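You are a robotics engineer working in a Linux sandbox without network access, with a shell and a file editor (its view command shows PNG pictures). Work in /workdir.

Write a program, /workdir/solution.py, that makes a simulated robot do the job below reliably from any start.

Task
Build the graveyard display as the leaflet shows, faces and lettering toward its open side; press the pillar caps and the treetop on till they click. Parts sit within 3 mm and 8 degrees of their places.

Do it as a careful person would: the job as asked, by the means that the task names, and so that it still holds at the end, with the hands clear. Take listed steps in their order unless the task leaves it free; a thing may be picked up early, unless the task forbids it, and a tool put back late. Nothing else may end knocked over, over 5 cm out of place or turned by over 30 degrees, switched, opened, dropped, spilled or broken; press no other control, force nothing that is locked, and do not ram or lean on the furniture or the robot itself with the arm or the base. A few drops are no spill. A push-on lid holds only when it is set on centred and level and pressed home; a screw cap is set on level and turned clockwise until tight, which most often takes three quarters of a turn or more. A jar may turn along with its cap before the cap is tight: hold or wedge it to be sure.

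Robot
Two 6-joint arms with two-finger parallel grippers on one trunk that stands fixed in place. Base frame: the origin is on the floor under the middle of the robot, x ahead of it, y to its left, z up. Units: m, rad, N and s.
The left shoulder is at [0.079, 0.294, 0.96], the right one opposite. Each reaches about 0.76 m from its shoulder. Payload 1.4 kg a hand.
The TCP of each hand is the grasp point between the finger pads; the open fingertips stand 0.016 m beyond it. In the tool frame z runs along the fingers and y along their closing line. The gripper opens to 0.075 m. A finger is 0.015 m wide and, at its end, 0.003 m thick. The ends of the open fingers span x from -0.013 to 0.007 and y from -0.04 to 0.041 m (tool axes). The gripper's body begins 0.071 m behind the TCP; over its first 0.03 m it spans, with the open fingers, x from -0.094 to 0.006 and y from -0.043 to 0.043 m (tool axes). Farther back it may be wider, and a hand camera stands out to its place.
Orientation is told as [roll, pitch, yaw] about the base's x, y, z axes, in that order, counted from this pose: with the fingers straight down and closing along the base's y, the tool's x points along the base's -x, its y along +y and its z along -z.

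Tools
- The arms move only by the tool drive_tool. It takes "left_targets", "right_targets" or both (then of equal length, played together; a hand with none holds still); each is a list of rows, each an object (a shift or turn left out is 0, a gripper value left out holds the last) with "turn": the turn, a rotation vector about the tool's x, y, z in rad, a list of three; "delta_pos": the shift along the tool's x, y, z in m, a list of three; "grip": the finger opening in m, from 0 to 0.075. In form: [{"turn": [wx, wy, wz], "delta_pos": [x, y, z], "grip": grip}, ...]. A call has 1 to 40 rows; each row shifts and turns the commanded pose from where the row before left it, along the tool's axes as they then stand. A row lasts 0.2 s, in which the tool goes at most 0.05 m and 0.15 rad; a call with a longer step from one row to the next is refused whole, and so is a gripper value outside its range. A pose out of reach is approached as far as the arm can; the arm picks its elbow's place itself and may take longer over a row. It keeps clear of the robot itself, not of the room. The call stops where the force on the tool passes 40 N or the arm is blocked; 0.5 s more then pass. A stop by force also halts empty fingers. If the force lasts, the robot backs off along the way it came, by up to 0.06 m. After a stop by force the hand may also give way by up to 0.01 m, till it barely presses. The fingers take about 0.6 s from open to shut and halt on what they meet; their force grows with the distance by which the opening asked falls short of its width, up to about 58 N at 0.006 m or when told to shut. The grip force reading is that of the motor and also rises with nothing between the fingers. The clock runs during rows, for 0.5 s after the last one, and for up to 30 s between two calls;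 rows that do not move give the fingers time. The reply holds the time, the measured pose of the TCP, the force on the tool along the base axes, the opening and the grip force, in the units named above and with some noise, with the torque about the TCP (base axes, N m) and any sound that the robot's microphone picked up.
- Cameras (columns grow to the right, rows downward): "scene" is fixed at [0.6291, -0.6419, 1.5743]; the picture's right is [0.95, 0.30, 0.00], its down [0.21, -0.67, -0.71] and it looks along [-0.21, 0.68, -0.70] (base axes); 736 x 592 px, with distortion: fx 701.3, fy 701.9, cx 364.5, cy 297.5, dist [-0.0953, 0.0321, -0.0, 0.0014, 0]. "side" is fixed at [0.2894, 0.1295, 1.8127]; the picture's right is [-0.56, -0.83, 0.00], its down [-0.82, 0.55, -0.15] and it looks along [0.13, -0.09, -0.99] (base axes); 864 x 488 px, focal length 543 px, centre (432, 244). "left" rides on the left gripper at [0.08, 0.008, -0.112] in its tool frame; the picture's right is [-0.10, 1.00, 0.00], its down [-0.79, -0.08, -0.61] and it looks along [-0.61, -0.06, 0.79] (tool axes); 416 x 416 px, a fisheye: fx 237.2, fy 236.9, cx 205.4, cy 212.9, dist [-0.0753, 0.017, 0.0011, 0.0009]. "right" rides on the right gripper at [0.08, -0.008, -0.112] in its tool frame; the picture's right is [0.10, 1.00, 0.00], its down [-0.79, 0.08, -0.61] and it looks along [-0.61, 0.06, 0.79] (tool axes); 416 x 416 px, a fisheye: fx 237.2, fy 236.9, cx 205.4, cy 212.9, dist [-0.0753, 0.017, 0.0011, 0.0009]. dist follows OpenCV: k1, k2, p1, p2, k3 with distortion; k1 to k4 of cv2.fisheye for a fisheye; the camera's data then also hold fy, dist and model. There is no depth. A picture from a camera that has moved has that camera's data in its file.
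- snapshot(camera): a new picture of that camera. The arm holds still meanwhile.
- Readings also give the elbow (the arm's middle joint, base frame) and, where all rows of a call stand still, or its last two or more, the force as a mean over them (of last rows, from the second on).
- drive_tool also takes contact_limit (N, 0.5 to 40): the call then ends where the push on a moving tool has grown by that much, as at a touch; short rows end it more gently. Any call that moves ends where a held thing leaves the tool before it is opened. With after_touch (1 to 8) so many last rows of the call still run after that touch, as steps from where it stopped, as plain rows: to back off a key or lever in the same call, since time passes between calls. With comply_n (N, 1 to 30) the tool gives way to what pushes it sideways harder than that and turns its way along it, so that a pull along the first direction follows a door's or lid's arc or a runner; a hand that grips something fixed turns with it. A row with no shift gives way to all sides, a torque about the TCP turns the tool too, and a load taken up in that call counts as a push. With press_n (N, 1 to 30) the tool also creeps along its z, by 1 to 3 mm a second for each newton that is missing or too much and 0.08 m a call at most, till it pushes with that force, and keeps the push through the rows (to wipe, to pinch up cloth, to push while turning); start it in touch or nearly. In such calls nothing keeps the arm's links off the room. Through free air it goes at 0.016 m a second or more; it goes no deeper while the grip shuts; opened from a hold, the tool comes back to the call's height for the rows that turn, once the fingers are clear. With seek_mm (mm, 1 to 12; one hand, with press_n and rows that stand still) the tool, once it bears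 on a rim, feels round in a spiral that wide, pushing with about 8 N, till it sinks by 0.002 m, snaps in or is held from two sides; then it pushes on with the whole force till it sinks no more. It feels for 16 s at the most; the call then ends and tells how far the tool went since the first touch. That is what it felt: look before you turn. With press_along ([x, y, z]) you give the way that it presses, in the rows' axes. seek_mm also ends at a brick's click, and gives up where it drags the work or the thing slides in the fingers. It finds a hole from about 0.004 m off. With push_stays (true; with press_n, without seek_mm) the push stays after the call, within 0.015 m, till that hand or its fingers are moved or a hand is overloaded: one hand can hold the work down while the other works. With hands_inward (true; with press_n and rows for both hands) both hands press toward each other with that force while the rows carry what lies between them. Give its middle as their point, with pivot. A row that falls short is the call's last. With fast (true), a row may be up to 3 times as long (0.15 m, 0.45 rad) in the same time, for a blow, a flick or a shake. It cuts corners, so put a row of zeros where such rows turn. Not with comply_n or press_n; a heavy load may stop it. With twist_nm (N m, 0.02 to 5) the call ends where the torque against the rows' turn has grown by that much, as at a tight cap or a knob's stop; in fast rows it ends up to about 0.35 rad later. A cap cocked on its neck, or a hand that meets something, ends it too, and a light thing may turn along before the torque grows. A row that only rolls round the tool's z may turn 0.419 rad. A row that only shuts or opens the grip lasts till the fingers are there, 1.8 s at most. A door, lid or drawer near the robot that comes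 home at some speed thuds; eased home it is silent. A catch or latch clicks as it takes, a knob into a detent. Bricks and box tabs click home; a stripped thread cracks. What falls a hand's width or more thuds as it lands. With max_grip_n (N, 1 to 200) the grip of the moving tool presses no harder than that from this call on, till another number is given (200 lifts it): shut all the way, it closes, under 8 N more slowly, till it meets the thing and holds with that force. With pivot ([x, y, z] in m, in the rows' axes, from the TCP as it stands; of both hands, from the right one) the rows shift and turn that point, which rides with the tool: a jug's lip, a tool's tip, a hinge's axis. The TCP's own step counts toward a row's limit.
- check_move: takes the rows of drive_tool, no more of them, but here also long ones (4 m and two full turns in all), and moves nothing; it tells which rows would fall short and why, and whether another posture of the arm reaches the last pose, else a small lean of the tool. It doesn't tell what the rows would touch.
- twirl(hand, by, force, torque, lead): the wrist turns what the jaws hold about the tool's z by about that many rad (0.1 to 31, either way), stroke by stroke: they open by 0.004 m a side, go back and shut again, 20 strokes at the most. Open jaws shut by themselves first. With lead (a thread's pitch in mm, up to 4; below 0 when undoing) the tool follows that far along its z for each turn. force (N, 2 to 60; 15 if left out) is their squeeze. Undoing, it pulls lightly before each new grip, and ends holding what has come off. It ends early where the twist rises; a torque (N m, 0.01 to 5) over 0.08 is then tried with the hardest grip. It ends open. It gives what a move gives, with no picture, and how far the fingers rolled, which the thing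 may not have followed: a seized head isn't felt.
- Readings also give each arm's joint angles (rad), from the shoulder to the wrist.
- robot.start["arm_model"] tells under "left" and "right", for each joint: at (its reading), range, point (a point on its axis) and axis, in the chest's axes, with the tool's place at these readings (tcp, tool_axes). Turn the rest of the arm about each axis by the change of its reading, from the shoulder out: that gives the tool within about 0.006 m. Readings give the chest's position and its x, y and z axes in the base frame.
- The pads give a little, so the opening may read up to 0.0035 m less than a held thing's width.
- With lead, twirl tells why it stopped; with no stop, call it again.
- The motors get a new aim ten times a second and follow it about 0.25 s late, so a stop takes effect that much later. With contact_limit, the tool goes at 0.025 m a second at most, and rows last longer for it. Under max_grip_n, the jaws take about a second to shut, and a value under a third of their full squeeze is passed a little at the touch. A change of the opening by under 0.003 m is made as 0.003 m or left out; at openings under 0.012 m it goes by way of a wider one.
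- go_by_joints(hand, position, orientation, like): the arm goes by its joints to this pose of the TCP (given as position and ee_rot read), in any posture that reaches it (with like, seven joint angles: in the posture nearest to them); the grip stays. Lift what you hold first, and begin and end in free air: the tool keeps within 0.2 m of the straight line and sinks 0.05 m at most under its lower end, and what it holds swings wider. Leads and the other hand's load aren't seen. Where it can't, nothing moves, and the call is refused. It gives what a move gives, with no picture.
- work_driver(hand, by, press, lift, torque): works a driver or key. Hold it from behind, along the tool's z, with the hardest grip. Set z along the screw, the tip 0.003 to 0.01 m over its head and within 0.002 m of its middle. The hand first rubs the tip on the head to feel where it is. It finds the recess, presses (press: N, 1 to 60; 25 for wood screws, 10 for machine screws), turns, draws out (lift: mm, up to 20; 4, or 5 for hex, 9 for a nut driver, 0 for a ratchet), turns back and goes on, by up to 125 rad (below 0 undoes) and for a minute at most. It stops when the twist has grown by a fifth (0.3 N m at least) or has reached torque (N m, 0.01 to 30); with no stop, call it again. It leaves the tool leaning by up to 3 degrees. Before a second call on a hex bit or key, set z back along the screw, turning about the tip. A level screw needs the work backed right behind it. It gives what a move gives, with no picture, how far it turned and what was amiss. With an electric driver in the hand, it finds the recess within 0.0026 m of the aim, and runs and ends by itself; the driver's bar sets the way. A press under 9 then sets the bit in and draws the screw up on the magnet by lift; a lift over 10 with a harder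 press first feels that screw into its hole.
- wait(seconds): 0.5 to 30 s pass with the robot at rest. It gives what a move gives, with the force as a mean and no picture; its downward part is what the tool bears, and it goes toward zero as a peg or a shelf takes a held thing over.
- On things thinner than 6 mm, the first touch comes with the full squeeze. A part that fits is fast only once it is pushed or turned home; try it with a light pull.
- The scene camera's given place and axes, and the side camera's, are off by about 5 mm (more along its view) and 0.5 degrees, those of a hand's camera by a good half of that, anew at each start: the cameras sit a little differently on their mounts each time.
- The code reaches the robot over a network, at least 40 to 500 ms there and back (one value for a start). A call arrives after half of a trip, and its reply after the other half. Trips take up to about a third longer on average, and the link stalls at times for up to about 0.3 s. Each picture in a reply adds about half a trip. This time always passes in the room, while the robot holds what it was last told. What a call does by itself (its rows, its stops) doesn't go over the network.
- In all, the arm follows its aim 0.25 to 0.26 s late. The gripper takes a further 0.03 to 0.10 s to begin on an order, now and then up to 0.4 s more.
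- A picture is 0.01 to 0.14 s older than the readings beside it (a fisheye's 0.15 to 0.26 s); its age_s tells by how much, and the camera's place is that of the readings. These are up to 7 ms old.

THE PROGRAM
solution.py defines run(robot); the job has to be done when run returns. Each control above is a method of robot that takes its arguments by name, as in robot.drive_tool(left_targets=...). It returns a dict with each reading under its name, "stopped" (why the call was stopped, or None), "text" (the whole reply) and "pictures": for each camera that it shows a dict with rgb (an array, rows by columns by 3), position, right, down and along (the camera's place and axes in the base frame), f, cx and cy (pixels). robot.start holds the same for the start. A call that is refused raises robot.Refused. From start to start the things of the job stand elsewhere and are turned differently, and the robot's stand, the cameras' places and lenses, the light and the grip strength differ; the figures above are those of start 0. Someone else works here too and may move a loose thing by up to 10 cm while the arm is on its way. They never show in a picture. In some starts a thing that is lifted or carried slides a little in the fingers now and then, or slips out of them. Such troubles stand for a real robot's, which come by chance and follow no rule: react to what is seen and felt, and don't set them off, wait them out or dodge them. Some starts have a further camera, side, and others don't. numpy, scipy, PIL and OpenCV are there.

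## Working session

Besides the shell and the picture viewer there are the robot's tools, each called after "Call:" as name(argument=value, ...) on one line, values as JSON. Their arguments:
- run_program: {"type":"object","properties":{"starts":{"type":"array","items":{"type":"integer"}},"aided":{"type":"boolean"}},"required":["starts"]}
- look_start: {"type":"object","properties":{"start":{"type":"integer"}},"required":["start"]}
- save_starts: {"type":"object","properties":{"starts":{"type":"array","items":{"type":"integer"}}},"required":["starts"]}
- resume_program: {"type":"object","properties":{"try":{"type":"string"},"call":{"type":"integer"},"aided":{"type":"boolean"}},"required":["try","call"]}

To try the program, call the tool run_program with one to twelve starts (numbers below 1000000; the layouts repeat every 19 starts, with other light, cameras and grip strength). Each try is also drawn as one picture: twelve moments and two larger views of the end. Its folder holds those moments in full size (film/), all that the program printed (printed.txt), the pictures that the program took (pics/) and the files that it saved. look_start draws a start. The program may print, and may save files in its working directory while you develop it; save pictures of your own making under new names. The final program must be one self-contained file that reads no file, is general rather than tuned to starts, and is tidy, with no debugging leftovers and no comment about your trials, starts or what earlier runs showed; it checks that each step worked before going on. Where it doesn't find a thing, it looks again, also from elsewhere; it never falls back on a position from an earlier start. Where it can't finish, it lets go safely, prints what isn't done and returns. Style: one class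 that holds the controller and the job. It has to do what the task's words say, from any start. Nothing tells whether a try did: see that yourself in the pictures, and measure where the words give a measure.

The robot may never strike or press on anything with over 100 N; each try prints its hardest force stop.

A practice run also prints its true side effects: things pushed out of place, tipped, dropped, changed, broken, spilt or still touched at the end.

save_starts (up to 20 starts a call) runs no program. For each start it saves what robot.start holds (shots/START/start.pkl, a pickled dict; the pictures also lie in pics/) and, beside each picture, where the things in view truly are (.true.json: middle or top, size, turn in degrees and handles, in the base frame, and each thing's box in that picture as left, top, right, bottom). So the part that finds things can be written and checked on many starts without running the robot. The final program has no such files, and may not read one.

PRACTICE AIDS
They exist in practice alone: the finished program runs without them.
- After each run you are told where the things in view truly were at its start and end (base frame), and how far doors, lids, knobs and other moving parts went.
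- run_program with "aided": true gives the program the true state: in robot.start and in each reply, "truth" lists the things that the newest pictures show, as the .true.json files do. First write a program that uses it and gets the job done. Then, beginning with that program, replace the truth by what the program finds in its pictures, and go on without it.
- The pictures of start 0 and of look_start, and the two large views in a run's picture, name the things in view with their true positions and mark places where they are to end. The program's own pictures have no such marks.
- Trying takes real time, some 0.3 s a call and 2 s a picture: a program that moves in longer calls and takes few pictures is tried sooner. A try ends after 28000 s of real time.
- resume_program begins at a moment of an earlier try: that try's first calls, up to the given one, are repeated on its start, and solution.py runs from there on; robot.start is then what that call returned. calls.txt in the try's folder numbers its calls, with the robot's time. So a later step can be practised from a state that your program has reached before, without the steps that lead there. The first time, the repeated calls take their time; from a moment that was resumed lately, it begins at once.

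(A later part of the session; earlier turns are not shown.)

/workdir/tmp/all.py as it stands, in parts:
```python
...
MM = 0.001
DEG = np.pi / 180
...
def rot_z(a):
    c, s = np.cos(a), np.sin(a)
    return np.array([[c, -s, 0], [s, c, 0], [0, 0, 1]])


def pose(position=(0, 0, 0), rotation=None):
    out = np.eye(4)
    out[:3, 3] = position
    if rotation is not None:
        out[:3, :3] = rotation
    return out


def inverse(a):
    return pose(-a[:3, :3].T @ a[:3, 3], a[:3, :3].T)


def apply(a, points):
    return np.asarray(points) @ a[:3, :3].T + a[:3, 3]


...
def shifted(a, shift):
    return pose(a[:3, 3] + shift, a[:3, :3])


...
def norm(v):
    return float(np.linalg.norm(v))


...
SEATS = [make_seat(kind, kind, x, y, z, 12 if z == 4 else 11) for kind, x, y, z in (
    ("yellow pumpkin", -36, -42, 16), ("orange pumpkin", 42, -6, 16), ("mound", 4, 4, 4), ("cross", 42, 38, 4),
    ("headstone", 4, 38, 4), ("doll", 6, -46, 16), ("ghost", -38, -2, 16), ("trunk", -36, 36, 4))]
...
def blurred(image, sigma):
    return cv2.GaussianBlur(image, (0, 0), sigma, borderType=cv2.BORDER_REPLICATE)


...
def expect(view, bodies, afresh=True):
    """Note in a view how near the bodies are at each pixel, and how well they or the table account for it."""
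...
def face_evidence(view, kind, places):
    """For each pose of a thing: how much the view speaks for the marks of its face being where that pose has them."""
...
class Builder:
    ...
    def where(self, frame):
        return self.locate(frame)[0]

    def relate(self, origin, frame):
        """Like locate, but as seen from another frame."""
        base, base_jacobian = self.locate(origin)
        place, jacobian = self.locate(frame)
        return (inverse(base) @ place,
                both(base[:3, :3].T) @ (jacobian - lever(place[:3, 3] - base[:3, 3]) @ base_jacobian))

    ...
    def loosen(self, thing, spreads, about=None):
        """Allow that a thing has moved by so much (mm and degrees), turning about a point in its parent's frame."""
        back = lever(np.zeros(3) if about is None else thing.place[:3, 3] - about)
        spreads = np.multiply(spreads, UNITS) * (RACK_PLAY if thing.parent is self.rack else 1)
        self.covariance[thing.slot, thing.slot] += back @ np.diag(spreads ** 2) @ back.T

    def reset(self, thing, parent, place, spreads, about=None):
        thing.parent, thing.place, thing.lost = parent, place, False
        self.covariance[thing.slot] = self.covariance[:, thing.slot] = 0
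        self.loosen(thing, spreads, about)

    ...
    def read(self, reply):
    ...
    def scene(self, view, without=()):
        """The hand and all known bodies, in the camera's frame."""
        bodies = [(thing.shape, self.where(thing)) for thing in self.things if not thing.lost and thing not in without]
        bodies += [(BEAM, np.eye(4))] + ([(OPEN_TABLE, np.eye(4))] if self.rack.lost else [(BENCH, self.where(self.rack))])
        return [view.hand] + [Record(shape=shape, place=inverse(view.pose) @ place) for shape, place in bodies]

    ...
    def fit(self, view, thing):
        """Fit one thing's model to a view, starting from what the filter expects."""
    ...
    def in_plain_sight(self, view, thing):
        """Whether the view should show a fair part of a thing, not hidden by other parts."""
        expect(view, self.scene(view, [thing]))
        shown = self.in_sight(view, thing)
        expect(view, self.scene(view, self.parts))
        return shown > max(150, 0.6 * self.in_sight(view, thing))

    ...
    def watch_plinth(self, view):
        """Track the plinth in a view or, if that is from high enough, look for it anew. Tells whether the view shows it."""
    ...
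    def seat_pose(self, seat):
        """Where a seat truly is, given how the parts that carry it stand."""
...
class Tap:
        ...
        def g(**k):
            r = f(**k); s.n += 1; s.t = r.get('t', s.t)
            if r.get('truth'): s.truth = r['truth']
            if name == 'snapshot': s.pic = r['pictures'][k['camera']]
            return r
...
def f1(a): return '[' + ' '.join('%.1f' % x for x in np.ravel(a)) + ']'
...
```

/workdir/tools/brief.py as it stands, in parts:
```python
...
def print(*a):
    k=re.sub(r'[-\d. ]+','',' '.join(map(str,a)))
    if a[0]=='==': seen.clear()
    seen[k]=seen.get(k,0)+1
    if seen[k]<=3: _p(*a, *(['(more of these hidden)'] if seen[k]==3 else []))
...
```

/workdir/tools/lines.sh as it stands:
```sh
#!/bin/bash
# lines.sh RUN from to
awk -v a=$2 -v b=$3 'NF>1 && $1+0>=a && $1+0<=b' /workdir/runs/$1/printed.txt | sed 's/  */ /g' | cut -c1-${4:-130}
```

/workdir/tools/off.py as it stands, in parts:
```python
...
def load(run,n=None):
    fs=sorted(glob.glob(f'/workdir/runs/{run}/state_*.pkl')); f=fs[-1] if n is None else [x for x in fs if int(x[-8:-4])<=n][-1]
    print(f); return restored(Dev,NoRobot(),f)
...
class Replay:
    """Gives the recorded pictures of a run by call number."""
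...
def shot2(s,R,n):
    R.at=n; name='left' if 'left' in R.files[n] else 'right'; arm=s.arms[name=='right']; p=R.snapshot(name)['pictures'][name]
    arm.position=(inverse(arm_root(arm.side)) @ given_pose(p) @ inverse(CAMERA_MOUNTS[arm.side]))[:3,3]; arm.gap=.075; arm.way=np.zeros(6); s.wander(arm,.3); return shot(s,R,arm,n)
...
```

```bash
cd /workdir && ls runs | tr '\n' ' ' | cut -c1-2500; echo; ls runs/064_start254 | grep -v state_; ls runs/064_start254/pics | tail -8; cat tools/brief.py; cat tools/dev.py
```

```text
002_start1 004_start13 005_start13 006_start13 007_start13 008_start12 008_start13 009_start0 010_start0 011_start0 011_start12 011_start3 011_start5 012_start1 012_start12 012_start3 012_start4 012_start6 012_start8 013_start1 013_start12 014_start1 015_start1 016_start0 016_start1 016_start13 016_start15 016_start2 016_start5 016_start7 016_start9 017_start1 018_start1 018_start12 018_start3 019_start1 019_start3 020_start1 020_start3 021_start1 021_start3 022_start1 022_start3 023_start1 024_start1 025_start1 026_start1 027_start1 028_start1 029_start1 030_start1 031_start1 032_start0 033_start0 033_start1 033_start15 033_start7 033_start9 034_start0 034_start1 034_start2 035_start0 035_start1 035_start2 036_start1 036_start12 036_start2 036_start4 037_start0 037_start1 037_start13 037_start2 037_start5 037_start9 038_start10 038_start11 038_start3 038_start4 038_start6 038_start8 039_start12 039_start14 039_start15 039_start16 039_start17 039_start18 040_start13 041_start0 041_start1 041_start10 041_start13 041_start16 041_start18 041_start3 041_start6 042_start0 042_start3 043_start10 043_start14 043_start15 043_start28 043_start29 043_start9 044_start0 044_start10 044_start12 044_start14 044_start15 044_start16 044_start3 044_start4 045_start100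 045_start101 045_start102 045_start103 045_start106 045_start108 045_start112 045_start96 045_start97 045_start98 046_start9 047_start104 047_start105 047_start113 047_start121 047_start123 047_start127 047_start140 047_start142 047_start159 047_start99 048_start121 049_start121 050_start121 051_start121 052_start121 053_start121 054_start200 054_start201 054_start202 054_start203 054_start204 054_start205 054_start206 054_start207 054_start208 054_start209 055_start1 055_start12 055_start16 055_start18 055_start2 055_start20 055_start3 055_start4 056_start207 057_start1 057_start12 057_start13 057_start20 057_start21 057_start3 058_start210 058_start211 058_start212 058_start213 058_start214 058_start215 058_start216 058_start217 058_start218 058_start219 059_start218 060_start218 061_start218 062_start216 063_start216 064_start230 064_start235 064_start237 064_start238 064_start241 064_start242 064_start243 064_start254 064_start273 064_start292 065_start1 065_start12 065_start2 065_start20 065_start21 065_start3 065_start96 065_start98 end0 end1 end10 end11 end12 end13 end14 end15 end16 end17 end18 end2 end3 end4 end5 end6 end7 end8 end9 fixed fixed0 fixed1 fixed10 fixed11 fixed12 fixed13 fixed14 fixed15 f

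calls.txt
film
film.png
lenses.pkl
moves.pkl
pics
printed.txt
solution.py
932_right.json
932_right.png
934_right.json
934_right.png
936_right.json
936_right.png
938_right.json
938_right.png
import sys,re,glob
# usage: brief.py RUNPREFIX [level]
lev=int(sys.argv[2]) if len(sys.argv)>2 else 1
_p=print; seen={}
def print(*a):
    k=re.sub(r'[-\d. ]+','',' '.join(map(str,a)))
    if a[0]=='==': seen.clear()
    seen[k]=seen.get(k,0)+1
    if seen[k]<=3: _p(*a, *(['(more of these hidden)'] if seen[k]==3 else []))
for d in sorted(glob.glob(f'/workdir/runs/{sys.argv[1]}*')):
    n=0; print('==',d.split('/')[-1]); tb=False; late=False; plans=0; plan=None
    for l in open(d+'/printed.txt'):
        l=re.sub(' +',' ',l.rstrip()); w=l.split()
        if l.startswith('Traceback'): tb=True
        if tb and w and 'END' not in l: print(l[:150]); continue
        if len(w)<2: continue
        if w[1]=='try': n+=1
        elif w[1]=='PLAN':
            n=0; late=True; plans+=1; plan=re.sub(r'cpu\d+ ','',l)[:115]
            if lev: print(plan); plan=None
        elif w[1]=='PLACED':
            if lev and (w[-1] in('True','False')) or 'False' in w: print('  ',n,l[:120])
        elif w[1] in('TROUBLE','!','END','GAP') or w[0] in('Not','The') or (w[1]=='FOUND' and late and lev) or (lev and w[1] in('DRAG','FACED','handle','fork')):
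            if w[1]=='!' and 'snap' in l: continue
            if plan and w[1] in('TROUBLE','!'): print(plan); plan=None
            print('  ',l[:150], f'plans {plans}' if w[1]=='END' else '')


# ======================= dev harness
import pickle, os, time, resource
np.set_printoptions(precision=2, suppress=True, linewidth=200)
T0, LIMIT = time.time(), 4500
D6 = np.array([1e3] * 3 + [1 / DEG] * 3)
def extra(r): return [l for l in r['text'].split('\n') if not (l.startswith(('left_', 'right_', 'chest', 't:', 'drive_tool t', 'wait t', 'go_by_joints t', 'stops so far')) or 'joints allow' in l)]
def show(im, s=4, g=0.7):
    im = (255 * (np.clip(im, 0, 255) / 255.) ** g).astype(np.uint8)[::-1, ::-1, ::-1]
    return cv2.resize(im, None, fx=s, fy=s, interpolation=cv2.INTER_CUBIC if s >= 1 else cv2.INTER_AREA)
def trio(v, c, s=3):
    b = c.box; return np.hstack([show(v.image[b[1]:b[3], b[0]:b[2]], s), show(c.painting, s), show(128 + 3 * c.error * v.usable[b[1]:b[3], b[0]:b[2], None], s, 1)])
class Tap:
    def __init__(s, robot): s.r = robot; s.start = robot.start; s.Refused = robot.Refused; s.n = 0; s.truth = robot.start.get('truth'); s.t = 0; s.pic = None
    def __getattr__(s, name):
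        f = getattr(s.r, name)
        def g(**k):
            r = f(**k); s.n += 1; s.t = r.get('t', s.t)
            if r.get('truth'): s.truth = r['truth']
            if name == 'snapshot': s.pic = r['pictures'][k['camera']]
            return r
        return g
NAMES = {'plinth': 'plinth', 'yellow': 'yellow pumpkin', 'orange': 'orange pumpkin', 'mound': 'mound', 'cross': 'cross', 'headstone': 'headstone', 'doll': 'doll', 'ghost': 'ghost', 'trunk': 'trunk', 'pillar': 'pillar', 'fence': 'fence'}
def truths(T):
    T = T['things'] if isinstance(T, dict) else T
    return [([v for k, v in NAMES.items() if k in t['name']][0], pose([*t['centre'][:2], t['centre'][2] - t['size'][2] / 2], rot_z(t['yaw'] * DEG))) for t in T]
MIDS = {'yellow pumpkin': (0, 0, .012), 'orange pumpkin': (0, 0, .0145), 'doll': (0, -.0025, .0225), 'ghost': (0, 0, .0195)}
def f1(a): return '[' + ' '.join('%.1f' % x for x in np.ravel(a)) + ']'
class Dev(Builder):
    pics = True
    def __init__(s, robot): Builder.__init__(s, Tap(robot))
    def follow(s, arm, path, rest=0, free=True, **o):
        a0, c0 = arm.angles.copy(), arm.command.copy(); s.sent = []
        r = Builder.follow(s, arm, path, rest, free, **o)
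        with open('moves.pkl', 'ab') as f: pickle.dump(dict(n=s.robot.n, side=arm.side, a0=a0, c0=c0, path=np.array(path), sent=np.array(s.sent), a1=arm.angles.copy(), c1=arm.command.copy(), rest=rest, free=free, lags=arm.lags.copy(), force=arm.force, held=bool(arm.held)), f)
        s.sent = []
        return r
    def send(s, arm, commands, grip=None, **o): s.sent = getattr(s, 'sent', []) + list(commands); return Builder.send(s, arm, commands, grip, **o)
    def put(s, k, T, sp): t = [t for t in s.all(k) if t.lost][0]; s.reset(t, None, T, sp); t.faced = True; return t
    def from_truth(s):
        for k, T in truths(s.robot.truth):
            T[2, 3] = TABLE + (.004 if k in ('fence', 'cross', 'trunk') else 0)
            if k == 'doll': T = T @ pose((0, .0025, 0))
            s.put(k, T, [2, 2, .1, .06, .06, 1] if k != 'plinth' else [1, 1, .01, .01, .01, .6])
        f = s.all('fence'); P = np.mean([t.place for t in f], 0); P = pose([*P[:2, 3], TABLE], f[0].place[:3, :3] @ rot_z(np.pi * (f[0].place[1, 0] > 0))); s.put('rack', P, [2, 2, .1, .06, .06, 1])
        s.put('stand', P @ pose((.3885, .003, 0)), [2, 2, .1, .06, .06, 1]); s.put('leaflet', P @ pose((.19, .105, 0)), [1] * 6)
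    def all(s, k): return [t for t in s.things if t.kind.name == k]
    def say(s, *a): print(s.robot.n, *a)
    def bearing(s, arm, p): d = np.asarray(p)[:2] - arm_root(arm.side)[:2, 3]; return np.arctan2(d[1], d[0])

    def note(s, what, *a):
        if what == 'track':
            v, t, f = a
            s.say(' ', t.kind.name, f'q{f.misfit:.2f} s{f.surprise:.1f} b{f.backing:.2f}' if f else 'none', s.err(t), *(['held', f1(t.place[:3, 3] * 1e3)] if t is v.arm.held else []))
            if f and s.pics: b = f.copy.box; cv2.imwrite(f'{s.robot.n:03d}_{t.kind.name.split()[0]}.png', trio(v, f.copy, min(3, 300 / max(b[2] - b[0], b[3] - b[1]))))
        elif what == 'reply':
            e = extra(a[0])
            if e or a[0]['stopped']: s.say('  !', a[0]['stopped'], e)
        elif what == 'lag':
            if a[1] > 25: s.say('  lag', f1(a[0] * 1e3), 's%.0f' % a[1])
        elif what == 'opinion': s.say('  opinion', a[0].kind.name, f'q{a[1].misfit:.2f} s{a[1].surprise:.1f} b{a[1].backing:.2f}', f1(a[2]))
        elif what == 'gap': s.say('GAP', a[0].kind.name, f1(s.where(a[0])[:3, 3] * 1e3), f'{a[1]:.0f}/{a[2]:.0f}')
        elif what == 'landed': s.say('  landed', f1(a[0] * D6), f1(a[1].force))
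        elif what == 'grip': s.say(f'  grip {a[0].gap*1e3:.1f} of {a[1].width*1e3:.1f}, {a[0].squeeze} N')
        elif what in ('try', 'down', 'hover'): s.say(' ', what, f1(a[0] * 1e3 - [0, 0, a[2].depth * 1e3 * (what != 'down')]), 'aside', f1(a[1][:2] * 1e3), 'F', a[3].force[2])
        elif what == 'placed':
            d = difference(s.relate(s.plinth, a[0])[0], a[1].place) * D6; d[5] = wrap(d[5], 360 / a[0].kind.turns); s.say('PLACED', a[1].name, f1(d), *a[2:])
        elif what == 'found': s.say('FOUND', a[0].kind.name, f1(s.where(a[0])[:3, 3] * 1e3), 'up', f1(s.where(a[0])[2, :3]), 'yaw %.0f' % (yaw_of(s.where(a[0])) / DEG), f1(a[1]), s.err(a[0]))
        elif what == 'plan':
            t, name, m = a
            s.say(f'PLAN t{s.robot.t:.0f} cpu{time.process_time():.0f}', name + ('' if t.kind.name in name else ':' + t.kind.name), f1(s.where(t)[:2, 3] * 1e3), *([m.arm.name, f'cost {m.cost:.1f} DUMP {f1(m.tool[:3,3]*1e3)}' if not hasattr(m, 'grasp') else f'cost {m.cost:.1f} to {m.seat.name if m.seat else f1((m.tool@inverse(m.held))[:2,3]*1e3)} tilts {180-lean_of(s.where(t) @ m.grasp)/DEG:.0f} {180-lean_of(m.tool)/DEG:.0f} w{m.width*1e3:.0f} z{apply(m.held,m.spot)[2]*1e3:.0f} lean {m.leaning}'] if m else ['NONE']))
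        elif what == 'keep':
            s.keep(a[0])
            if time.time() - T0 > LIMIT: raise KeyboardInterrupt
        elif what == 'trouble': s.say('TROUBLE', a[0] if type(a[0]) is RuntimeError else 'BUG ' + __import__('traceback').format_exc(-4))
        else: s.say(what.upper() if what in ('trouble', 'drag', 'faced', 'audit') else '  ' + what, *[f1(x) if isinstance(x, np.ndarray) else '%.2f' % x if isinstance(x, float) else x for x in a])
    def err(s, t):
        T = s.robot.truth; T = T['things'] if isinstance(T, dict) else T or []
        C = [np.array(x['centre']) for x in T if t.kind.name.split()[0] in x['name']]; P = [np.array(x['centre']) for x in T if 'plinth' in x['name']]
        if P: s.true_plinth = P[0]
        if not C or not hasattr(s, 'true_plinth') or t is s.plinth: return ''
        c = apply(s.where(t), MIDS.get(t.kind.name, t.shape.middle)) - apply(s.where(s.plinth), [0, 0, .0135]) + s.true_plinth + [0, 0, .0005]
        return 'err' + f1((c - min(C, key=lambda x: norm(x - c))) * 1e3)
    def keep(s, tag):
        shared = {id(s.robot): ('robot', 0), **{id(k): ('kind', n) for n, k in KINDS.items()}, **{id(k.shape): ('shape', n) for n, k in KINDS.items()}, **{id(a.lens): ('lens', a.name) for a in s.arms}}
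        with open(f'state_{s.robot.n:04d}.pkl', 'wb') as f:
            P = pickle.Pickler(f); P.persistent_id = lambda o: shared.get(id(o)); P.dump((s.robot.n, s.__dict__))
def restored(cls, robot, path):
    s = cls.__new__(cls); U = pickle.Unpickler(open(path, 'rb')); run = os.path.dirname(path); tap = Tap(robot); L = {}
    def load(k):
        if k[0] == 'lens':
            if k[1] not in L: L[k[1]] = make_lens(pickle.load(open(run + '/lenses.pkl', 'rb'))[k[1]])
            return L[k[1]]
        return tap if k[0] == 'robot' else KINDS[k[1]] if k[0] == 'kind' else KINDS[k[1]].shape
    U.persistent_load = load; tap.n, d = U.load(); s.doubtful = False; s.__dict__.update(d)
    for a in s.arms:
        if not hasattr(a, 'aim'): a.lags, a.doubt, a.surprise = LAG_MEANS.copy(), np.diag(np.r_[np.zeros(6), LAG_SPREADS] ** 2), 0; s.rebase(a, a.command, 4)
    if robot.start.get('t'): __import__('shutil').copy(run + '/lenses.pkl', 'lenses.pkl')
    return s
def begin(robot):
    pickle.dump({c: robot.start['pictures'][c] for c in ('left', 'right')}, open('lenses.pkl', 'wb')); return Dev(robot)
```

```bash
cd /workdir && grep -n -i "ghost" runs/064_start254/printed.txt | cut -c1-170 | head -60; echo; for r in runs/0{54,58,64}_*; do echo -n "$(basename $r): "; grep -E "signs ghost" $r/printed.txt | awk '{printf "%s/%s/%s ", $4,$5,$6}'; grep "PLACED ghost" $r/printed.txt | tail -1 | cut -c1-80; done
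```

```text
45:37 FOUND ghost [449.6 21.6 740.0] up [0.0 0.0 1.0] yaw 42 [4966.1 6016.4 5604.4] 
324:404   ghost q0.10 s3.0 b0.84 
325:404   signs ghost 115 0.57 -0.34
326:404   ghost q0.07 s2.2 b0.86 
327:404 FACED ghost 128.58
328:404 PLAN t876 cpu74 ghost [449.2 21.0] right cost 0.9 to ghost tilts 10 10 w22 z20 lean False
329:406   ghost q0.05 s1.0 b0.88 
333:413   ghost q0.12 s1.8 b1.00  held [3.3 0.0 29.1]
335:416   ghost q0.25 s1.6 b1.00  held [4.3 -0.0 29.4]
338:419   ghost q0.17 s1.0 b1.00  held [3.9 -0.1 29.3]
341:424   ghost q0.12 s0.9 b1.00  held [3.9 -0.1 29.4]
344:427   ghost q0.11 s1.1 b0.58 
345:427 PLACED ghost [0.2 0.0 0.1 -0.2 0.5 -0.1] True
382:468   opinion ghost q0.23 s2.0 b0.60 [0.6 nan nan -0.1 -0.4 -8.3]
392:470   opinion ghost q0.10 s0.4 b0.58 [0.3 0.2 nan -0.0 -0.0 0.4]
401:472   opinion ghost q0.18 s0.2 b0.37 [nan 0.0 0.2 -0.3 0.3 0.2]
411:475   opinion ghost q0.08 s0.6 b0.25 [0.2 nan nan 1.4 0.2 0.2]
414:475 PLACED ghost [0.4 0.0 0.2 -0.2 0.5 0.1] True 4 4
600:678   opinion ghost q0.13 s1.0 b0.51 [nan 0.4 nan -1.0 1.0 3.1]
612:680   opinion ghost q0.13 s1.1 b0.03 [0.3 nan 0.4 -0.1 -0.8 4.3]
629:683   opinion ghost q0.26 s0.7 b0.46 [-0.1 nan -0.0 -0.9 -0.7 2.1]
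645:685   opinion ghost q0.24 s0.8 b0.39 [nan 0.1 0.6 1.1 -0.3 1.9]
659:685 PLACED ghost [0.4 0.2 0.4 -0.3 0.2 2.2] True 4 4
706:716   opinion ghost q0.24 s0.6 b0.46 [-0.1 -0.2 nan -0.5 -0.3 2.3]
723:718   opinion ghost q0.08 s0.3 b0.42 [nan -0.1 nan -0.3 0.0 0.3]
741:720   opinion ghost q0.31 s1.2 b0.29 [nan nan 0.6 0.6 0.2 4.8]
755:722   opinion ghost q0.14 s2.1 b0.49 [nan -0.1 nan -0.2 -1.1 -8.7]
770:722 PLACED ghost [0.4 0.1 0.7 -0.5 0.2 2.5] True 4 4
914:870   opinion ghost q0.26 s1.2 b0.53 [0.1 nan -0.4 0.1 -0.1 5.0]
935:872   opinion ghost q0.17 s0.6 b0.65 [0.4 -0.4 nan -0.1 -0.2 0.3]
954:874   opinion ghost q0.20 s0.7 b0.57 [0.3 -0.6 nan -0.6 0.1 -0.2]
972:876   opinion ghost q0.13 s0.8 b0.28 [nan 0.1 -0.5 1.4 0.9 -1.0]
995:876 PLACED ghost [0.6 -0.1 0.3 -0.5 0.2 2.5] True 4 4

054_start200: 5/0.19/-0.36 0/0.19/-0.36 0/0.19/-0.36 0/0.19/-0.36 0/1.07/-0.17 795 PLACED ghost [-0.3 0.1 -0.4 -1.7 -0.1 -0.5] True 4 4
054_start201: 355/-0.08/-0.70 5/0.45/-0.70 671 PLACED ghost [-0.2 -0.1 0.2 -0.6 -0.2 1.2] True 4 4
054_start202: 355/2.22/0.18 583 PLACED ghost [0.4 -0.4 -0.1 -0.4 -0.3 0.2] True 4 4
054_start203: 0/0.76/-0.04 712 PLACED ghost [-0.3 -0.2 0.0 -1.1 -0.4 1.2] True 3 3
054_start204: 054_start205: 200/0.02/-0.04 0/0.02/-0.04 0/0.02/-0.06 0/0.97/0.15 667 PLACED ghost [-0.5 -0.1 0.4 1.2 -1.1 0.2] True 3 3
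054_start206: 0/2.01/0.22 600 PLACED ghost [-0.1 -0.9 -0.1 -0.4 -0.4 2.2] True 4 4
054_start207: 160/0.65/0.00 807 PLACED ghost [-0.4 -0.5 -0.4 -1.4 0.3 3.1] True 4 4
054_start208: 20/-0.09/-0.07 130/-0.06/-0.17 0/0.91/-0.17 910 PLACED ghost [0.1 -1.0 0.3 -0.6 0.1 0.7] True 4 4
054_start209: 0/1.88/0.06 294 PLACED ghost [0.1 -0.3 0.1 -0.2 0.0 -0.8] True 4 4
058_start210: 0/2.25/0.35 540 PLACED ghost [0.1 -0.9 -0.4 -0.4 -0.2 -1.4] True 4 4
058_start211: 115/0.81/-0.03 632 PLACED ghost [0.3 -0.4 -0.2 -1.1 -0.0 0.8] True 4 4
058_start212: 0/1.56/-0.28 613 PLACED ghost [0.4 -0.6 -0.0 -0.7 -0.7 -0.7] True 4 4
058_start213: 0/2.18/0.47 774 PLACED ghost [0.2 0.2 0.0 -0.8 -0.0 1.3] True 4 4
058_start214: 245/1.95/0.28 965 PLACED ghost [-0.8 -0.3 0.0 -1.4 0.2 -0.5] True 4 4
058_start215: 30/0.00/0.00 0/0.00/0.00 10/0.00/0.00 0/0.00/0.00 205/1.45/0.02 5/0.28/0.14 355/1.34/0.49 350/0.72/0.28 355/0.36/0.16 355/1.49/0.36 350/0.78/0.22 355/0.81/0.14 355/0.32/0.22 0/1.30/0.34 355/0.33/0.19 0/1.23/0.31 350/0.95/0.17 0/0.60/0.28 355/1.14/0.49 345/1.08/0.13 0/0.85/0.26 1133 PLACED ghost [0.1 -0.3 0.2 -0.6 -0.2 -4.0] True 4 4
058_start216: 058_start217: 220/0.97/0.12 642 PLACED ghost [0.3 0.3 -0.2 -0.9 0.2 -0.6] True 3 3
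058_start218: 10/2.06/0.19 342 PLACED ghost [-0.2 -0.0 0.2 -0.8 -0.4 2.7] True 4 4
058_start219: 0/0.09/-0.46 0/0.10/-0.65 0/0.27/-0.68 0/0.27/-0.68 0/1.23/-0.50 733 PLACED ghost [-0.3 0.1 -0.0 -1.1 -0.2 1.2] True 4 4
064_start230: 20/1.10/0.06 619 PLACED ghost [-0.1 -1.0 -0.4 -1.4 0.1 -1.7] True 4 4
064_start235: 0/1.17/-0.07 430 PLACED ghost [-0.1 -0.2 -0.0 0.5 -0.2 -0.8] True
064_start237: 110/0.92/0.05 830 PLACED ghost [0.1 -0.3 -0.6 -2.5 -0.2 -1.0] True 1 1
064_start238: 350/-0.02/-0.62 5/-0.05/-0.66 0/-0.04/-0.80 0/-0.04/-0.80 0/0.48/-0.76 1196 PLACED ghost [-0.4 0.0 0.3 -0.0 -0.3 -0.7] True 4 4
064_start241: 220/1.36/0.16 603 PLACED ghost [-0.2 -0.3 0.4 -1.5 -0.8 0.9] True 4 4
064_start242: 10/0.30/-0.01 0/0.30/-0.20 355/0.54/-0.31 665 PLACED ghost [0.5 0.1 0.3 -0.7 -0.3 -1.7] True 4 4
064_start243: 0/1.15/-0.43 812 PLACED ghost [-0.8 0.1 0.8 0.4 0.4 -4.7] True 4 4
064_start254: 115/0.57/-0.34 876 PLACED ghost [0.6 -0.1 0.3 -0.5 0.2 2.5] True 4 4
064_start273: 155/-0.02/-0.01 0/-0.02/-0.01 0/-0.02/-0.01 35/0.78/0.12 894 PLACED ghost [0.0 -0.1 0.6 0.4 0.1 -2.1] True 4 4
064_start292: 110/0.58/-0.07 934 PLACED ghost [0.8 0.6 0.3 -0.5 -0.4 2.6] True 4 4
```

```bash
cd /workdir && cat > tmp/t300.py <<'E'
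exec(open('/workdir/tools/off.py').read())
import io,contextlib
os.chdir('/workdir/tmp')
for run in sys.argv[1:]:
    ns=[int(l.split()[0]) for l in open(f'/workdir/runs/{run}/printed.txt') if 'opinion ghost' in l]
    R=Replay(run); out=[]; last=None
    for n in ns:
        with contextlib.redirect_stdout(io.StringIO()):
            fs=sorted(glob.glob(f'/workdir/runs/{run}/state_*.pkl')); f=[x for x in fs if int(x[-8:-4])<=n][-1]
            if f!=last: s=load(run,n); s.pics=False; last=f
            v=shot2(s,R,n); s.watch_plinth(v); g=s.seated['ghost']
            k=s.covariance.copy(); s.loosen(g,(1,1,1,1,1,0)); fd=s.fit(v,g); s.covariance=k
            expect(v,s.scene(v))
            P=v.pose@fd.place if fd else s.where(g)
            P=pose(P[:3,3],s.where(s.plinth)[:3,:3])
            spins=np.arange(-90,91,2.5)
            e=np.max([face_evidence(v,g.kind,shifted(P,Z*r)@np.array([pose(rotation=rot_z(a*DEG)) for a in spins])) for r in (-1*MM,0,1*MM)],0)
            e=blurred(e[None].astype(np.float32),1.0)[0]
            c=apply(inverse(P),v.pose[:3,3])
        out.append('%4.0f:%.2f(b%.0f e%.0f)'%(spins[e.argmax()],e.max(),np.arctan2(c[0],-c[1])/DEG,np.arctan2(c[2],norm(c[:2]))/DEG))
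    print(run,' '.join(o for o in out if float(o.split(':')[1][:4].strip('('))>0.15), f'[{len(out)} views]',flush=True)
E
python tmp/t300.py 064_start254 064_start292 064_start273 064_start243 064_start242 064_start241 064_start238 064_start230 058_start210 058_start211 058_start212 058_start213 058_start215 2>&1 | cut -c1-330
```

```text
064_start254   32:0.73(b14 e64)   35:0.83(b73 e34)   32:0.98(b33 e46)   32:0.78(b58 e40)   30:0.75(b30 e62)   32:0.96(b45 e43)   38:0.19(b91 e65)   32:0.97(b17 e44)   30:0.28(b-15 e67) [16 views]
064_start292    5:0.31(b55 e56)    5:0.98(b11 e49)   -5:0.16(b-77 e57)   -2:0.67(b-31 e49) [12 views]
064_start273    0:0.17(b45 e51)    0:0.35(b30 e57)    0:0.18(b35 e54)   -5:0.37(b-32 e66) [12 views]
064_start243   -8:0.46(b-62 e49) [12 views]
064_start242    2:0.45(b38 e57)   -8:0.51(b-52 e56)   -2:0.41(b59 e34)   -2:0.54(b-26 e65)    0:0.64(b41 e41) [12 views]
064_start241    2:0.90(b12 e56)    5:0.56(b45 e46)   -8:0.19(b-87 e47) [12 views]
064_start238    0:0.37(b-40 e67)    0:0.53(b29 e63)    2:0.24(b67 e43)   -5:0.53(b-49 e58)    0:0.93(b23 e39) [12 views]
064_start230   -2:0.59(b6 e66)    8:0.18(b87 e40)   -5:0.60(b-35 e63)    0:0.84(b30 e44)   -2:0.50(b-32 e64)    2:0.45(b45 e50) [12 views]
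058_start210   -2:0.92(b16 e52)    8:0.16(b75 e39)    0:0.87(b10 e45)    0:0.96(b6 e43)    0:0.18(b78 e50) [12 views]
058_start211    5:0.75(b47 e44)    5:0.45(b53 e46)    0:0.40(b2 e72)    5:0.73(b47 e37)    8:0.42(b67 e48)    2:0.80(b36 e48)   -2:0.50(b-27 e62)    2:0.41(b51 e41) [16 views]
058_start212    2:0.69(b41 e48)   -2:0.56(b41 e54)   -5:0.56(b-48 e55)    0:0.92(b17 e41) [12 views]
058_start213    0:0.82(b-15 e59)    5:0.57(b50 e45)    8:0.26(b74 e55)    2:0.97(b2 e41)    8:0.29(b65 e48)    2:0.94(b9 e47)   -2:0.77(b-27 e56)   10:0.19(b81 e31) [12 views]
058_start215   -5:0.37(b-59 e55)    0:0.68(b26 e45)    0:0.27(b44 e54)   -2:0.44(b-2 e62)    0:0.36(b30 e56) [16 views]
```

```bash
cd /workdir && grep -n -E "PLAN.*fence|PLACED.*fence|opinion fence|down" runs/064_start292/printed.txt | cut -c1-150 | tail -62; tools/lines.sh 064_start292 612 660 150
```

```text
109:114   down [1.2 -0.1 -0.2] aside [0.0 0.0] F 5.52
126:135   down [0.2 0.3 -0.5] aside [0.0 0.0] F 3.31
143:155   down [-0.4 0.1 0.3] aside [0.0 0.0] F 5.8
257:341   down [3.8 0.2 4.6] aside [-1.2 -2.0] F 3.19
314:392   down [-0.4 -1.2 -0.7] aside [0.0 0.0] F 2.6
331:414   down [0.9 -0.2 0.4] aside [0.0 0.0] F 2.9
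355:440   down [1.3 0.5 0.1] aside [0.0 0.0] F 1.77
392:492   down [0.5 0.7 0.0] aside [0.0 0.0] F 4.0
457:522   down [0.1 -0.1 -0.3] aside [0.0 0.0] F 4.6
475:546   down [0.6 -0.1 -0.4] aside [0.0 0.0] F 2.6
492:566   down [0.1 0.2 -0.1] aside [0.0 0.0] F 5.19
513:589   down [0.1 -1.5 0.4] aside [0.0 0.0] F 2.23
517:592 PLAN t1298 cpu92 back fence [465.5 115.6] left cost 1.2 to back fence tilts 30 30 w4 z39 lean False
538:611   down [0.7 -1.5 0.4] aside [0.0 0.0] F 3.54
541:614 PLACED back fence [-0.0 0.1 -0.0 2.2 -0.5 -1.4] True
542:614 PLAN t1343 cpu99 left fence [492.6 142.5] right cost 5.7 to left fence tilts 25 10 w4 z39 lean True
579:650   down [-0.5 -0.2 7.3] aside [0.0 0.0] F 4.0
582:653 PLACED left fence [1.6 -0.6 0.1 -1.2 2.4 -1.3] True
583:653 PLAN t1430 cpu109 right fence [519.7 169.3] left cost 6.2 to slot 1 tilts 10 10 w4 z39 lean False
589:660 PLAN t1450 cpu110 right fence [527.0 168.0] left cost 6.4 to slot 1 tilts 10 10 w4 z39 lean False
603:672 PLAN t1476 cpu112 right fence [519.8 169.4] left cost 6.3 to slot 1 tilts 20 20 w4 z39 lean False
620:689   down [2.3 -2.3 -0.4] aside [0.0 0.0] F 3.93
624:692 PLAN t1516 cpu119 right fence [465.9 115.5] right cost 3.5 to right fence tilts 25 20 w4 z39 lean True
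636:707 PLAN t1549 cpu121 right fence [469.2 117.1] right cost 1.0 to right fence tilts 23 24 w4 z46 lean False
654:719   down [2.8 1.5 32.3] aside [0.0 0.0] F 7.62
659:726   down [-0.6 -1.4 38.9] aside [0.0 -0.2] F 7.56
664:733   down [3.5 1.2 33.3] aside [0.8 0.5] F 4.73
671:742   down [2.3 1.7 31.6] aside [1.0 0.8] F 7.27
676:748   down [1.4 0.4 36.2] aside [1.2 0.8] F 6.71
687:761   down [2.2 1.8 3.0] aside [0.0 0.0] F 2.51
690:764 PLACED right fence [0.3 -0.3 -0.1 -1.2 -1.5 -0.3] True
705:766   opinion fence q0.34 s4.0 b0.80 [0.8 nan nan -2.6 -0.9 0.7]
706:766   opinion fence q0.60 s2.9 b0.77 [-2.0 -1.8 nan -1.4 2.5 -1.9]
721:768   opinion fence q0.32 s3.0 b0.69 [1.4 -0.5 nan -6.9 0.8 -0.5]
722:768   opinion fence q0.23 s3.5 b0.79 [1.3 -1.3 4.5 0.7 -3.1 -0.2]
723:768   opinion fence q0.58 s5.0 b0.29 [-4.2 -1.8 nan 5.0 4.5 -0.6]
738:770   opinion fence q0.39 s2.9 b0.82 [-0.5 -1.5 0.5 -6.1 2.0 1.3]
739:770   opinion fence q0.31 s2.5 b0.77 [1.1 -1.5 2.4 -1.1 2.4 1.5]
740:770   opinion fence q0.55 s4.9 b0.65 [nan 0.1 -2.4 -1.0 10.5 -0.4]
754:773   opinion fence q0.48 s2.8 b0.33 [-0.2 2.7 nan -0.8 2.6 -0.8]
755:773   opinion fence q0.34 s2.4 b0.28 [-0.1 nan nan -4.9 -0.8 1.0]
756:773   opinion fence q0.49 s1.9 b0.62 [-1.5 0.3 -0.6 0.4 3.1 0.8]
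757:773 PLACED right fence [-1.4 -0.3 -0.7 3.6 -1.6 -0.8] True 4 4
758:773 PLACED left fence [2.4 -1.9 2.5 -2.3 4.1 -0.6] True 4 4
759:773 PLACED back fence [-0.1 -0.1 0.2 -1.3 0.8 -1.7] True 3 3
885:903   down [2.1 -2.0 2.1] aside [0.0 0.0] F 1.6
914:928   opinion fence q0.34 s1.7 b0.81 [1.5 0.3 -0.3 -2.1 -0.8 -0.2]
915:928   opinion fence q0.32 s4.6 b0.75 [1.4 1.0 2.7 5.5 -8.6 0.7]
916:928   opinion fence q0.27 s2.7 b0.77 [2.0 -0.8 nan -1.8 -4.0 0.4]
928:930   opinion fence q0.16 s3.6 b0.78 [-2.0 0.4 2.5 6.3 3.0 -1.0]
929:930   opinion fence q0.64 s3.1 b0.72 [-1.1 0.3 -1.3 -0.1 7.1 1.7]
947:932   opinion fence q0.43 s1.9 b0.61 [-0.6 nan nan 2.3 2.9 -3.2]
948:932   opinion fence q0.60 s4.0 b0.68 [-3.2 -1.9 1.3 -3.4 2.8 -3.6]
964:934   opinion fence q0.48 s1.5 b0.51 [1.0 -0.1 nan 0.1 -1.8 -0.7]
965:934   opinion fence q0.47 s2.9 b0.49 [-1.4 -0.4 nan -5.2 -1.3 3.6]
966:934   opinion fence q0.44 s1.0 b0.52 [0.6 0.6 nan -1.3 -0.9 0.7]
977:934 PLACED right fence [-1.4 -0.3 -0.7 3.7 0.3 -0.4] True 4 4
978:934 PLACED left fence [1.8 -1.7 4.9 -2.2 0.5 -0.6] False 4 4
979:934 PLACED back fence [0.8 -0.1 0.1 -1.3 0.0 -1.9] False 2 2
614 plinth q0.20 s0.4 b0.49 
614 fence q0.25 s2.8 b0.54 
614 PLACED back fence [-0.0 0.1 -0.0 2.2 -0.5 -1.4] True
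614 PLAN t1343 cpu99 left fence [492.6 142.5] right cost 5.7 to left fence tilts 25 10 w4 z39 lean True
617 fence q0.45 s3.6 b0.50 
619 landed [0.3 -1.1 -0.2 -0.0 -0.1 0.1] [-2.0 -2.7 0.9]
620 soft 5.30 30.00 2.21
620 grip 5.3 of 4.0, 30.0 N
621 pull 2.50 5.10 29.70 [0.0 0.0 1.2 0.0 0.0 -0.0]
622 pull 3.20 5.10 29.50 [0.2 0.1 1.4 0.1 -0.1 0.0]
623 pull 3.90 5.10 29.00 [0.2 0.2 2.5 0.1 -0.0 -0.0]
624 pull 4.60 4.80 28.70 [0.4 -0.1 2.9 0.1 0.0 -0.0]
625 pull 5.30 4.80 28.10 [0.4 -0.3 3.5 -0.2 0.2 -0.1]
626 pull 6.00 4.60 27.80 [0.3 -0.4 3.4 -0.2 0.2 -0.1]
627 pull 6.70 4.60 26.90 [0.2 -0.6 3.5 -0.2 0.2 -0.1]
628 ! stopped in row 5 (right hand): the arm was blocked; the commanded pose is now the measured one ['stopped in row 5 (right hand): the arm was bloc
628 pull 7.40 4.40 23.90 [-1.3 -2.6 3.4 -0.8 0.6 -0.1]
629 ! stopped in row 5 (right hand): the arm was blocked; the commanded pose is now the measured one ['stopped in row 5 (right hand): the arm was bloc
629 pull 8.10 4.20 20.20 [-1.9 -3.3 3.2 -0.8 0.4 -0.1]
630 pull 8.80 3.50 15.00 [29.6 31.0 62.0 8.0 -8.3 0.3]
633 swing 0 0 0.00
633 fence q0.16 s0.5 b1.00 held [5.6 0.0 51.5]
635 plinth q0.23 s2.2 b0.51 
635 swing 0 0 0.00
635 fence q0.28 s0.5 b1.00 held [5.3 0.1 51.8]
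635 pillar q0.13 s0.6 b0.24 
635 pillar q0.30 s1.4 b0.47 
637 hover [0.1 -1.4 10.3] aside [0.0 0.0] F -0.1
638 plinth q0.23 s1.7 b0.49 
638 swing 0 0 0.00
638 fence q0.22 s0.9 b1.00 held [5.1 0.1 51.8]
638 pillar q0.15 s0.8 b0.23 
638 pillar q0.48 s3.2 b0.10 
640 hover [-3.2 -0.4 -0.4] aside [0.0 0.0] F 0.3
643 hover [0.1 -0.2 -1.8] aside [0.0 0.0] F -0.7
644 try [0.5 -0.1 -5.5] aside [0.0 0.0] F 0.1
648 swing 0 0 0.00
648 fence q0.22 s1.6 b1.00 held [5.3 0.1 51.7]
650 swing 0 0 0.00
650 fence q0.23 s1.5 b1.00 held [5.3 0.1 51.7]
650 down [-0.5 -0.2 7.3] aside [0.0 0.0] F 4.0
653 plinth q0.25 s2.9 b0.51 
653 fence q0.24 s2.2 b0.40 
653 PLACED left fence [1.6 -0.6 0.1 -1.2 2.4 -1.3] True
653 PLAN t1430 cpu109 right fence [519.7 169.3] left cost 6.2 to slot 1 tilts 10 10 w4 z39 lean False
655 lag [-3.5 -4.2 4.8 -4.7 3.4 -5.9] s44
656 fence q0.52 s2.1 b0.56 
658 landed [1.7 5.2 -4.5 0.1 0.3 0.2] [-2.8 0.7 0.0]
659 TROUBLE the fingers do not get to the fence
660 PLAN t1450 cpu110 right fence [527.0 168.0] left cost 6.4 to slot 1 tilts 10 10 w4 z39 lean False
```

```bash
cd /workdir && cat > tmp/t301.py <<'E'
exec(open('/workdir/tools/off.py').read())
import io,contextlib
os.chdir('/workdir/tmp')
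PRI={'a':(0.5,0.5,4,1,1,0.3),'b':(0.3,0.3,3,0.5,0.5,0.2)}
for run in sys.argv[1:]:
    ns=sorted({int(l.split()[0]) for l in open(f'/workdir/runs/{run}/printed.txt') if 'opinion fence' in l})
    R=Replay(run); last=None; res={}
    for n in ns:
        with contextlib.redirect_stdout(io.StringIO()):
            fs=sorted(glob.glob(f'/workdir/runs/{run}/state_*.pkl')); f=[x for x in fs if int(x[-8:-4])<=n][-1]
            if f!=last: s=load(run,n); s.pics=False; last=f
            v=shot2(s,R,n); s.watch_plinth(v)
            for seat in SEATS:
                if seat.kind.name=='fence' and seat.name in s.seated:
                    t=s.seated[seat.name]
                    if not s.in_plain_sight(v,t): continue
                    for key,pri in PRI.items():
                        k=s.covariance.copy(); p0=t.place
                        s.reset(t,s.plinth,inverse(s.where(s.plinth))@s.seat_pose(seat),pri); fd=s.fit(v,t); s.covariance=k; t.place=p0
                        if fd:
                            cam=s.relate(s.plinth,v.arm.camera)[0]
                            res.setdefault((f[-8:-4],seat.name[:5],key),[]).append((cam@fd.place)[2,3]*1e3-16)
    print(run)
    for st in sorted({k[0] for k in res}):
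        for key in PRI:
            print('  ',st,key,' | '.join(nm+' %4.1f '%np.median(res[st,nm,key])+f1(res[st,nm,key]) for nm in ('back ','left ','right') if (st,nm,key) in res),flush=True)
E
python tmp/t301.py 064_start292 064_start254 064_start273 064_start243 064_start242 064_start241 058_start210 058_start211 2>&1 | cut -c1-200
```

```text
064_start292
   0764 a back  -0.8 [-2.5 0.8] | left   8.6 [8.7 4.4 8.6] | right -2.2 [-0.1 -3.1 -2.2]
   0764 b back  -0.4 [-1.4 0.6] | left   7.7 [7.7 4.3 8.0] | right -1.8 [-0.4 -3.2 -1.8]
   0773 a back  -1.9 [-1.9] | left   5.1 [5.1] | right -1.2 [-1.2]
   0773 b back  -0.8 [-0.8] | left   5.6 [5.6] | right -0.8 [-0.8]
   0926 a back  -1.5 [-1.5] | left   5.4 [5.4 10.9 -1.2] | right -1.3 [1.9 -2.0 -1.3]
   0926 b back  -1.8 [-1.8] | left   5.6 [5.6 10.4 -0.2] | right -1.4 [1.0 -1.7 -1.4]
   0934 a back  -1.0 [-1.0] | left  10.8 [10.8] | right -3.1 [-3.1]
   0934 b back  -0.2 [-0.2] | left   9.0 [9.0] | right -2.4 [-2.4]
064_start254
   0676 a back  -0.5 [-0.6 -0.4] | left  -0.0 [-1.3 0.9 -0.0]
   0676 b back  -0.2 [-0.4 0.0] | left  -0.1 [-1.2 0.6 -0.1]
   0685 a back  -1.4 [-1.4] | left  -1.2 [-1.2]
   0685 b back  -1.2 [-1.2] | left  -1.2 [-1.2]
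   0714 a back  -0.5 [-2.0 1.5 -0.5] | left  -0.2 [0.6 -1.4 -0.2] | right -1.9 [1.3 -2.1 -1.9]
   0714 b back  -0.5 [-1.9 1.0 -0.5] | left  -0.3 [0.3 -1.3 -0.3] | right -1.1 [0.8 -1.4 -1.1]
   0722 a back  -1.6 [-1.6] | left  -2.7 [-2.7]
   0722 b back  -1.6 [-1.6] | left  -2.9 [-2.9]
   0868 a back  -1.8 [-1.8 -1.9] | left  -2.0 [0.6 -3.5 -2.0] | right -2.0 [1.3 -3.5 -2.0]
   0868 b back  -1.7 [-1.8 -1.7] | left  -1.8 [-0.1 -4.1 -1.8] | right -1.9 [0.5 -3.5 -1.9]
   0876 a left  -1.9 [-1.9]
   0876 b left  -1.2 [-1.2]
064_start273
   0697 a back  -1.0 [-0.9 -1.0 -1.5] | left  -0.8 [-1.4 -0.8 0.4] | right  0.6 [-2.2 0.6 1.1]
   0697 b back  -0.9 [-0.9 -0.7 -1.2] | left  -0.7 [-1.7 -0.7 0.3] | right -0.2 [-1.7 -0.2 0.6]
   0706 a back  -0.4 [-0.4] | left  -0.0 [-0.0] | right -2.1 [-2.1]
   0706 b back  -0.2 [-0.2] | left  -0.8 [-0.8] | right -2.1 [-2.1]
   0886 a back  -2.1 [-2.1] | left  -0.7 [-0.3 -0.7 -3.6] | right -3.0 [-3.3 -2.7]
   0886 b back  -2.0 [-2.0] | left  -0.9 [-0.2 -0.9 -3.6] | right -2.5 [-2.4 -2.6]
   0894 a back   0.4 [0.4] | right -3.9 [-3.9]
   0894 b back  -0.0 [-0.0] | right -4.6 [-4.6]
064_start243
   0618 a back   0.8 [1.1 0.8 -0.2] | left  -1.1 [-1.1 -0.7 -2.7] | right -1.6 [-1.6 -1.9 -1.4]
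   0618 b back   0.2 [0.7 0.2 -0.1] | left  -1.0 [-1.0 -0.8 -2.5] | right -1.6 [-1.6 -1.7 -0.7]
   0628 a back  -1.8 [-1.8] | left  -0.8 [-0.8] | right -0.8 [-0.8]
   0628 b back  -1.7 [-1.7] | left  -1.2 [-1.2] | right -0.5 [-0.5]
   0804 a back   0.1 [5.5 -1.9 0.1] | left  -2.0 [-1.3 -2.0 -2.1] | right -0.9 [6.9 -0.9 -1.9]
   0804 b back   0.4 [3.3 -2.1 0.4] | left  -1.4 [-1.3 -2.9 -1.4] | right -1.3 [-1.3 -1.0 -1.8]
   0812 a back   5.5 [5.5] | left  -1.8 [-1.8] | right  2.4 [2.4]
   0812 b back   4.5 [4.5] | left  -1.5 [-1.5] | right -1.8 [-1.8]
064_start242
   0500 a back   1.5 [-0.9 3.9] | left  -0.5 [-0.5 -0.4 -1.4] | right -0.3 [-1.3 1.2 -0.3]
   0500 b back  -0.5 [-0.9 -0.1] | left  -0.4 [-0.4 -0.3 -1.8] | right -0.1 [-1.2 0.5 -0.1]
   0510 a back  -1.0 [-1.0] | left  -2.3 [-2.3] | right -1.0 [-1.0]
   0510 b back  -1.1 [-1.1] | left  -2.0 [-2.0] | right -1.6 [-1.6]
   0655 a back  -1.1 [-1.5 -0.6] | left  -1.9 [-4.1 -1.9 -0.4] | right -2.4 [-2.6 -2.4 -1.7]
   0655 b back  -1.2 [-1.4 -1.1] | left  -1.3 [-4.2 -1.3 -0.4] | right -2.4 [-2.7 -2.4 -1.3]
   0665 a left  -3.0 [-3.0] | right -2.6 [-2.6]
   0665 b left  -3.2 [-3.2] | right -1.9 [-1.9]
064_start241
   0430 a back  -0.6 [-0.6 -4.6 -0.5] | left  -0.1 [-3.1 0.7 -0.1] | right -0.2 [-2.6 -0.2 -0.0]
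   0430 b back  -0.3 [-0.1 -4.6 -0.3] | left  -0.1 [-1.7 0.1 -0.1] | right -0.6 [-2.9 -0.6 -0.2]
   0439 a back  -0.2 [-0.2] | left  -0.5 [-0.5] | right -2.3 [-2.3]
   0439 b back  -0.6 [-0.6] | left  -0.2 [-0.2] | right -2.1 [-2.1]
   0594 a back  -1.3 [-2.6 0.1] | left  -2.7 [-2.7 -3.3 -1.8] | right -2.2 [-3.6 -2.2 0.5]
   0594 b back  -2.0 [-2.5 -1.6] | left  -2.7 [-2.7 -3.5 -1.6] | right -1.6 [-3.5 -1.6 -0.1]
   0603 a left  -1.2 [-1.2] | right  8.0 [8.0]
   0603 b left  -1.2 [-1.2] | right  8.1 [8.1]
058_start210
   0381 a back  -0.3 [0.3 -1.0] | left  -1.6 [-2.3 -1.6 -0.1] | right  0.0 [-3.4 0.0 0.8]
   0381 b back  -0.5 [-0.3 -0.8] | left  -1.4 [-2.0 -1.4 -0.8] | right  0.2 [-2.6 0.2 0.3]
   0390 a back  -1.3 [-1.3] | left  -2.6 [-2.6] | right -3.0 [-3.0]
   0390 b back  -0.7 [-0.7] | left  -2.4 [-2.4] | right -3.2 [-3.2]
   0531 a back  -0.3 [-0.3] | left  -1.8 [-7.2 -0.5 -1.8] | right -2.8 [0.5 -3.7 -2.8]
   0531 b back  -1.0 [-1.0] | left  -1.5 [0.5 -1.8 -1.5] | right -2.5 [0.0 -3.4 -2.5]
   0540 a back   0.4 [0.4] | left  -2.6 [-2.6] | right -4.0 [-4.0]
   0540 b back   0.6 [0.6] | left  -2.3 [-2.3] | right -3.5 [-3.5]
058_start211
   0407 a back  -0.3 [-1.8 1.2]
   0407 b back  -0.3 [-1.5 0.8]
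   0416 a back   9.8 [9.8]
   0416 b back   9.4 [9.4]
   0464 a back   0.5 [0.5 -1.7 4.4] | left  -1.5 [-5.0 -1.5 0.9] | right -2.1 [-2.7 -1.7 -2.1]
   0464 b back   0.7 [0.7 -1.6 1.7] | left  -1.3 [-3.5 -1.3 0.4] | right -1.9 [-2.1 -1.8 -1.9]
   0472 a left   0.8 [0.8] | right -0.1 [-0.1]
   0472 b left   0.6 [0.6] | right -0.3 [-0.3]
   0622 a back  -1.5 [-2.1 -0.9] | left  -0.5 [6.7 -0.5 -1.6] | right -2.9 [-2.9 -0.2 -2.9]
   0622 b back  -1.5 [-2.0 -1.0] | left  -1.5 [-2.5 -0.6 -1.5] | right -2.8 [-3.0 -0.8 -2.8]
   0632 a back  -3.3 [-3.3] | left  -2.0 [-2.0] | right -3.6 [-3.6]
   0632 b back  -3.3 [-3.3] | left  -1.2 [-1.2] | right -3.6 [-3.6]
```

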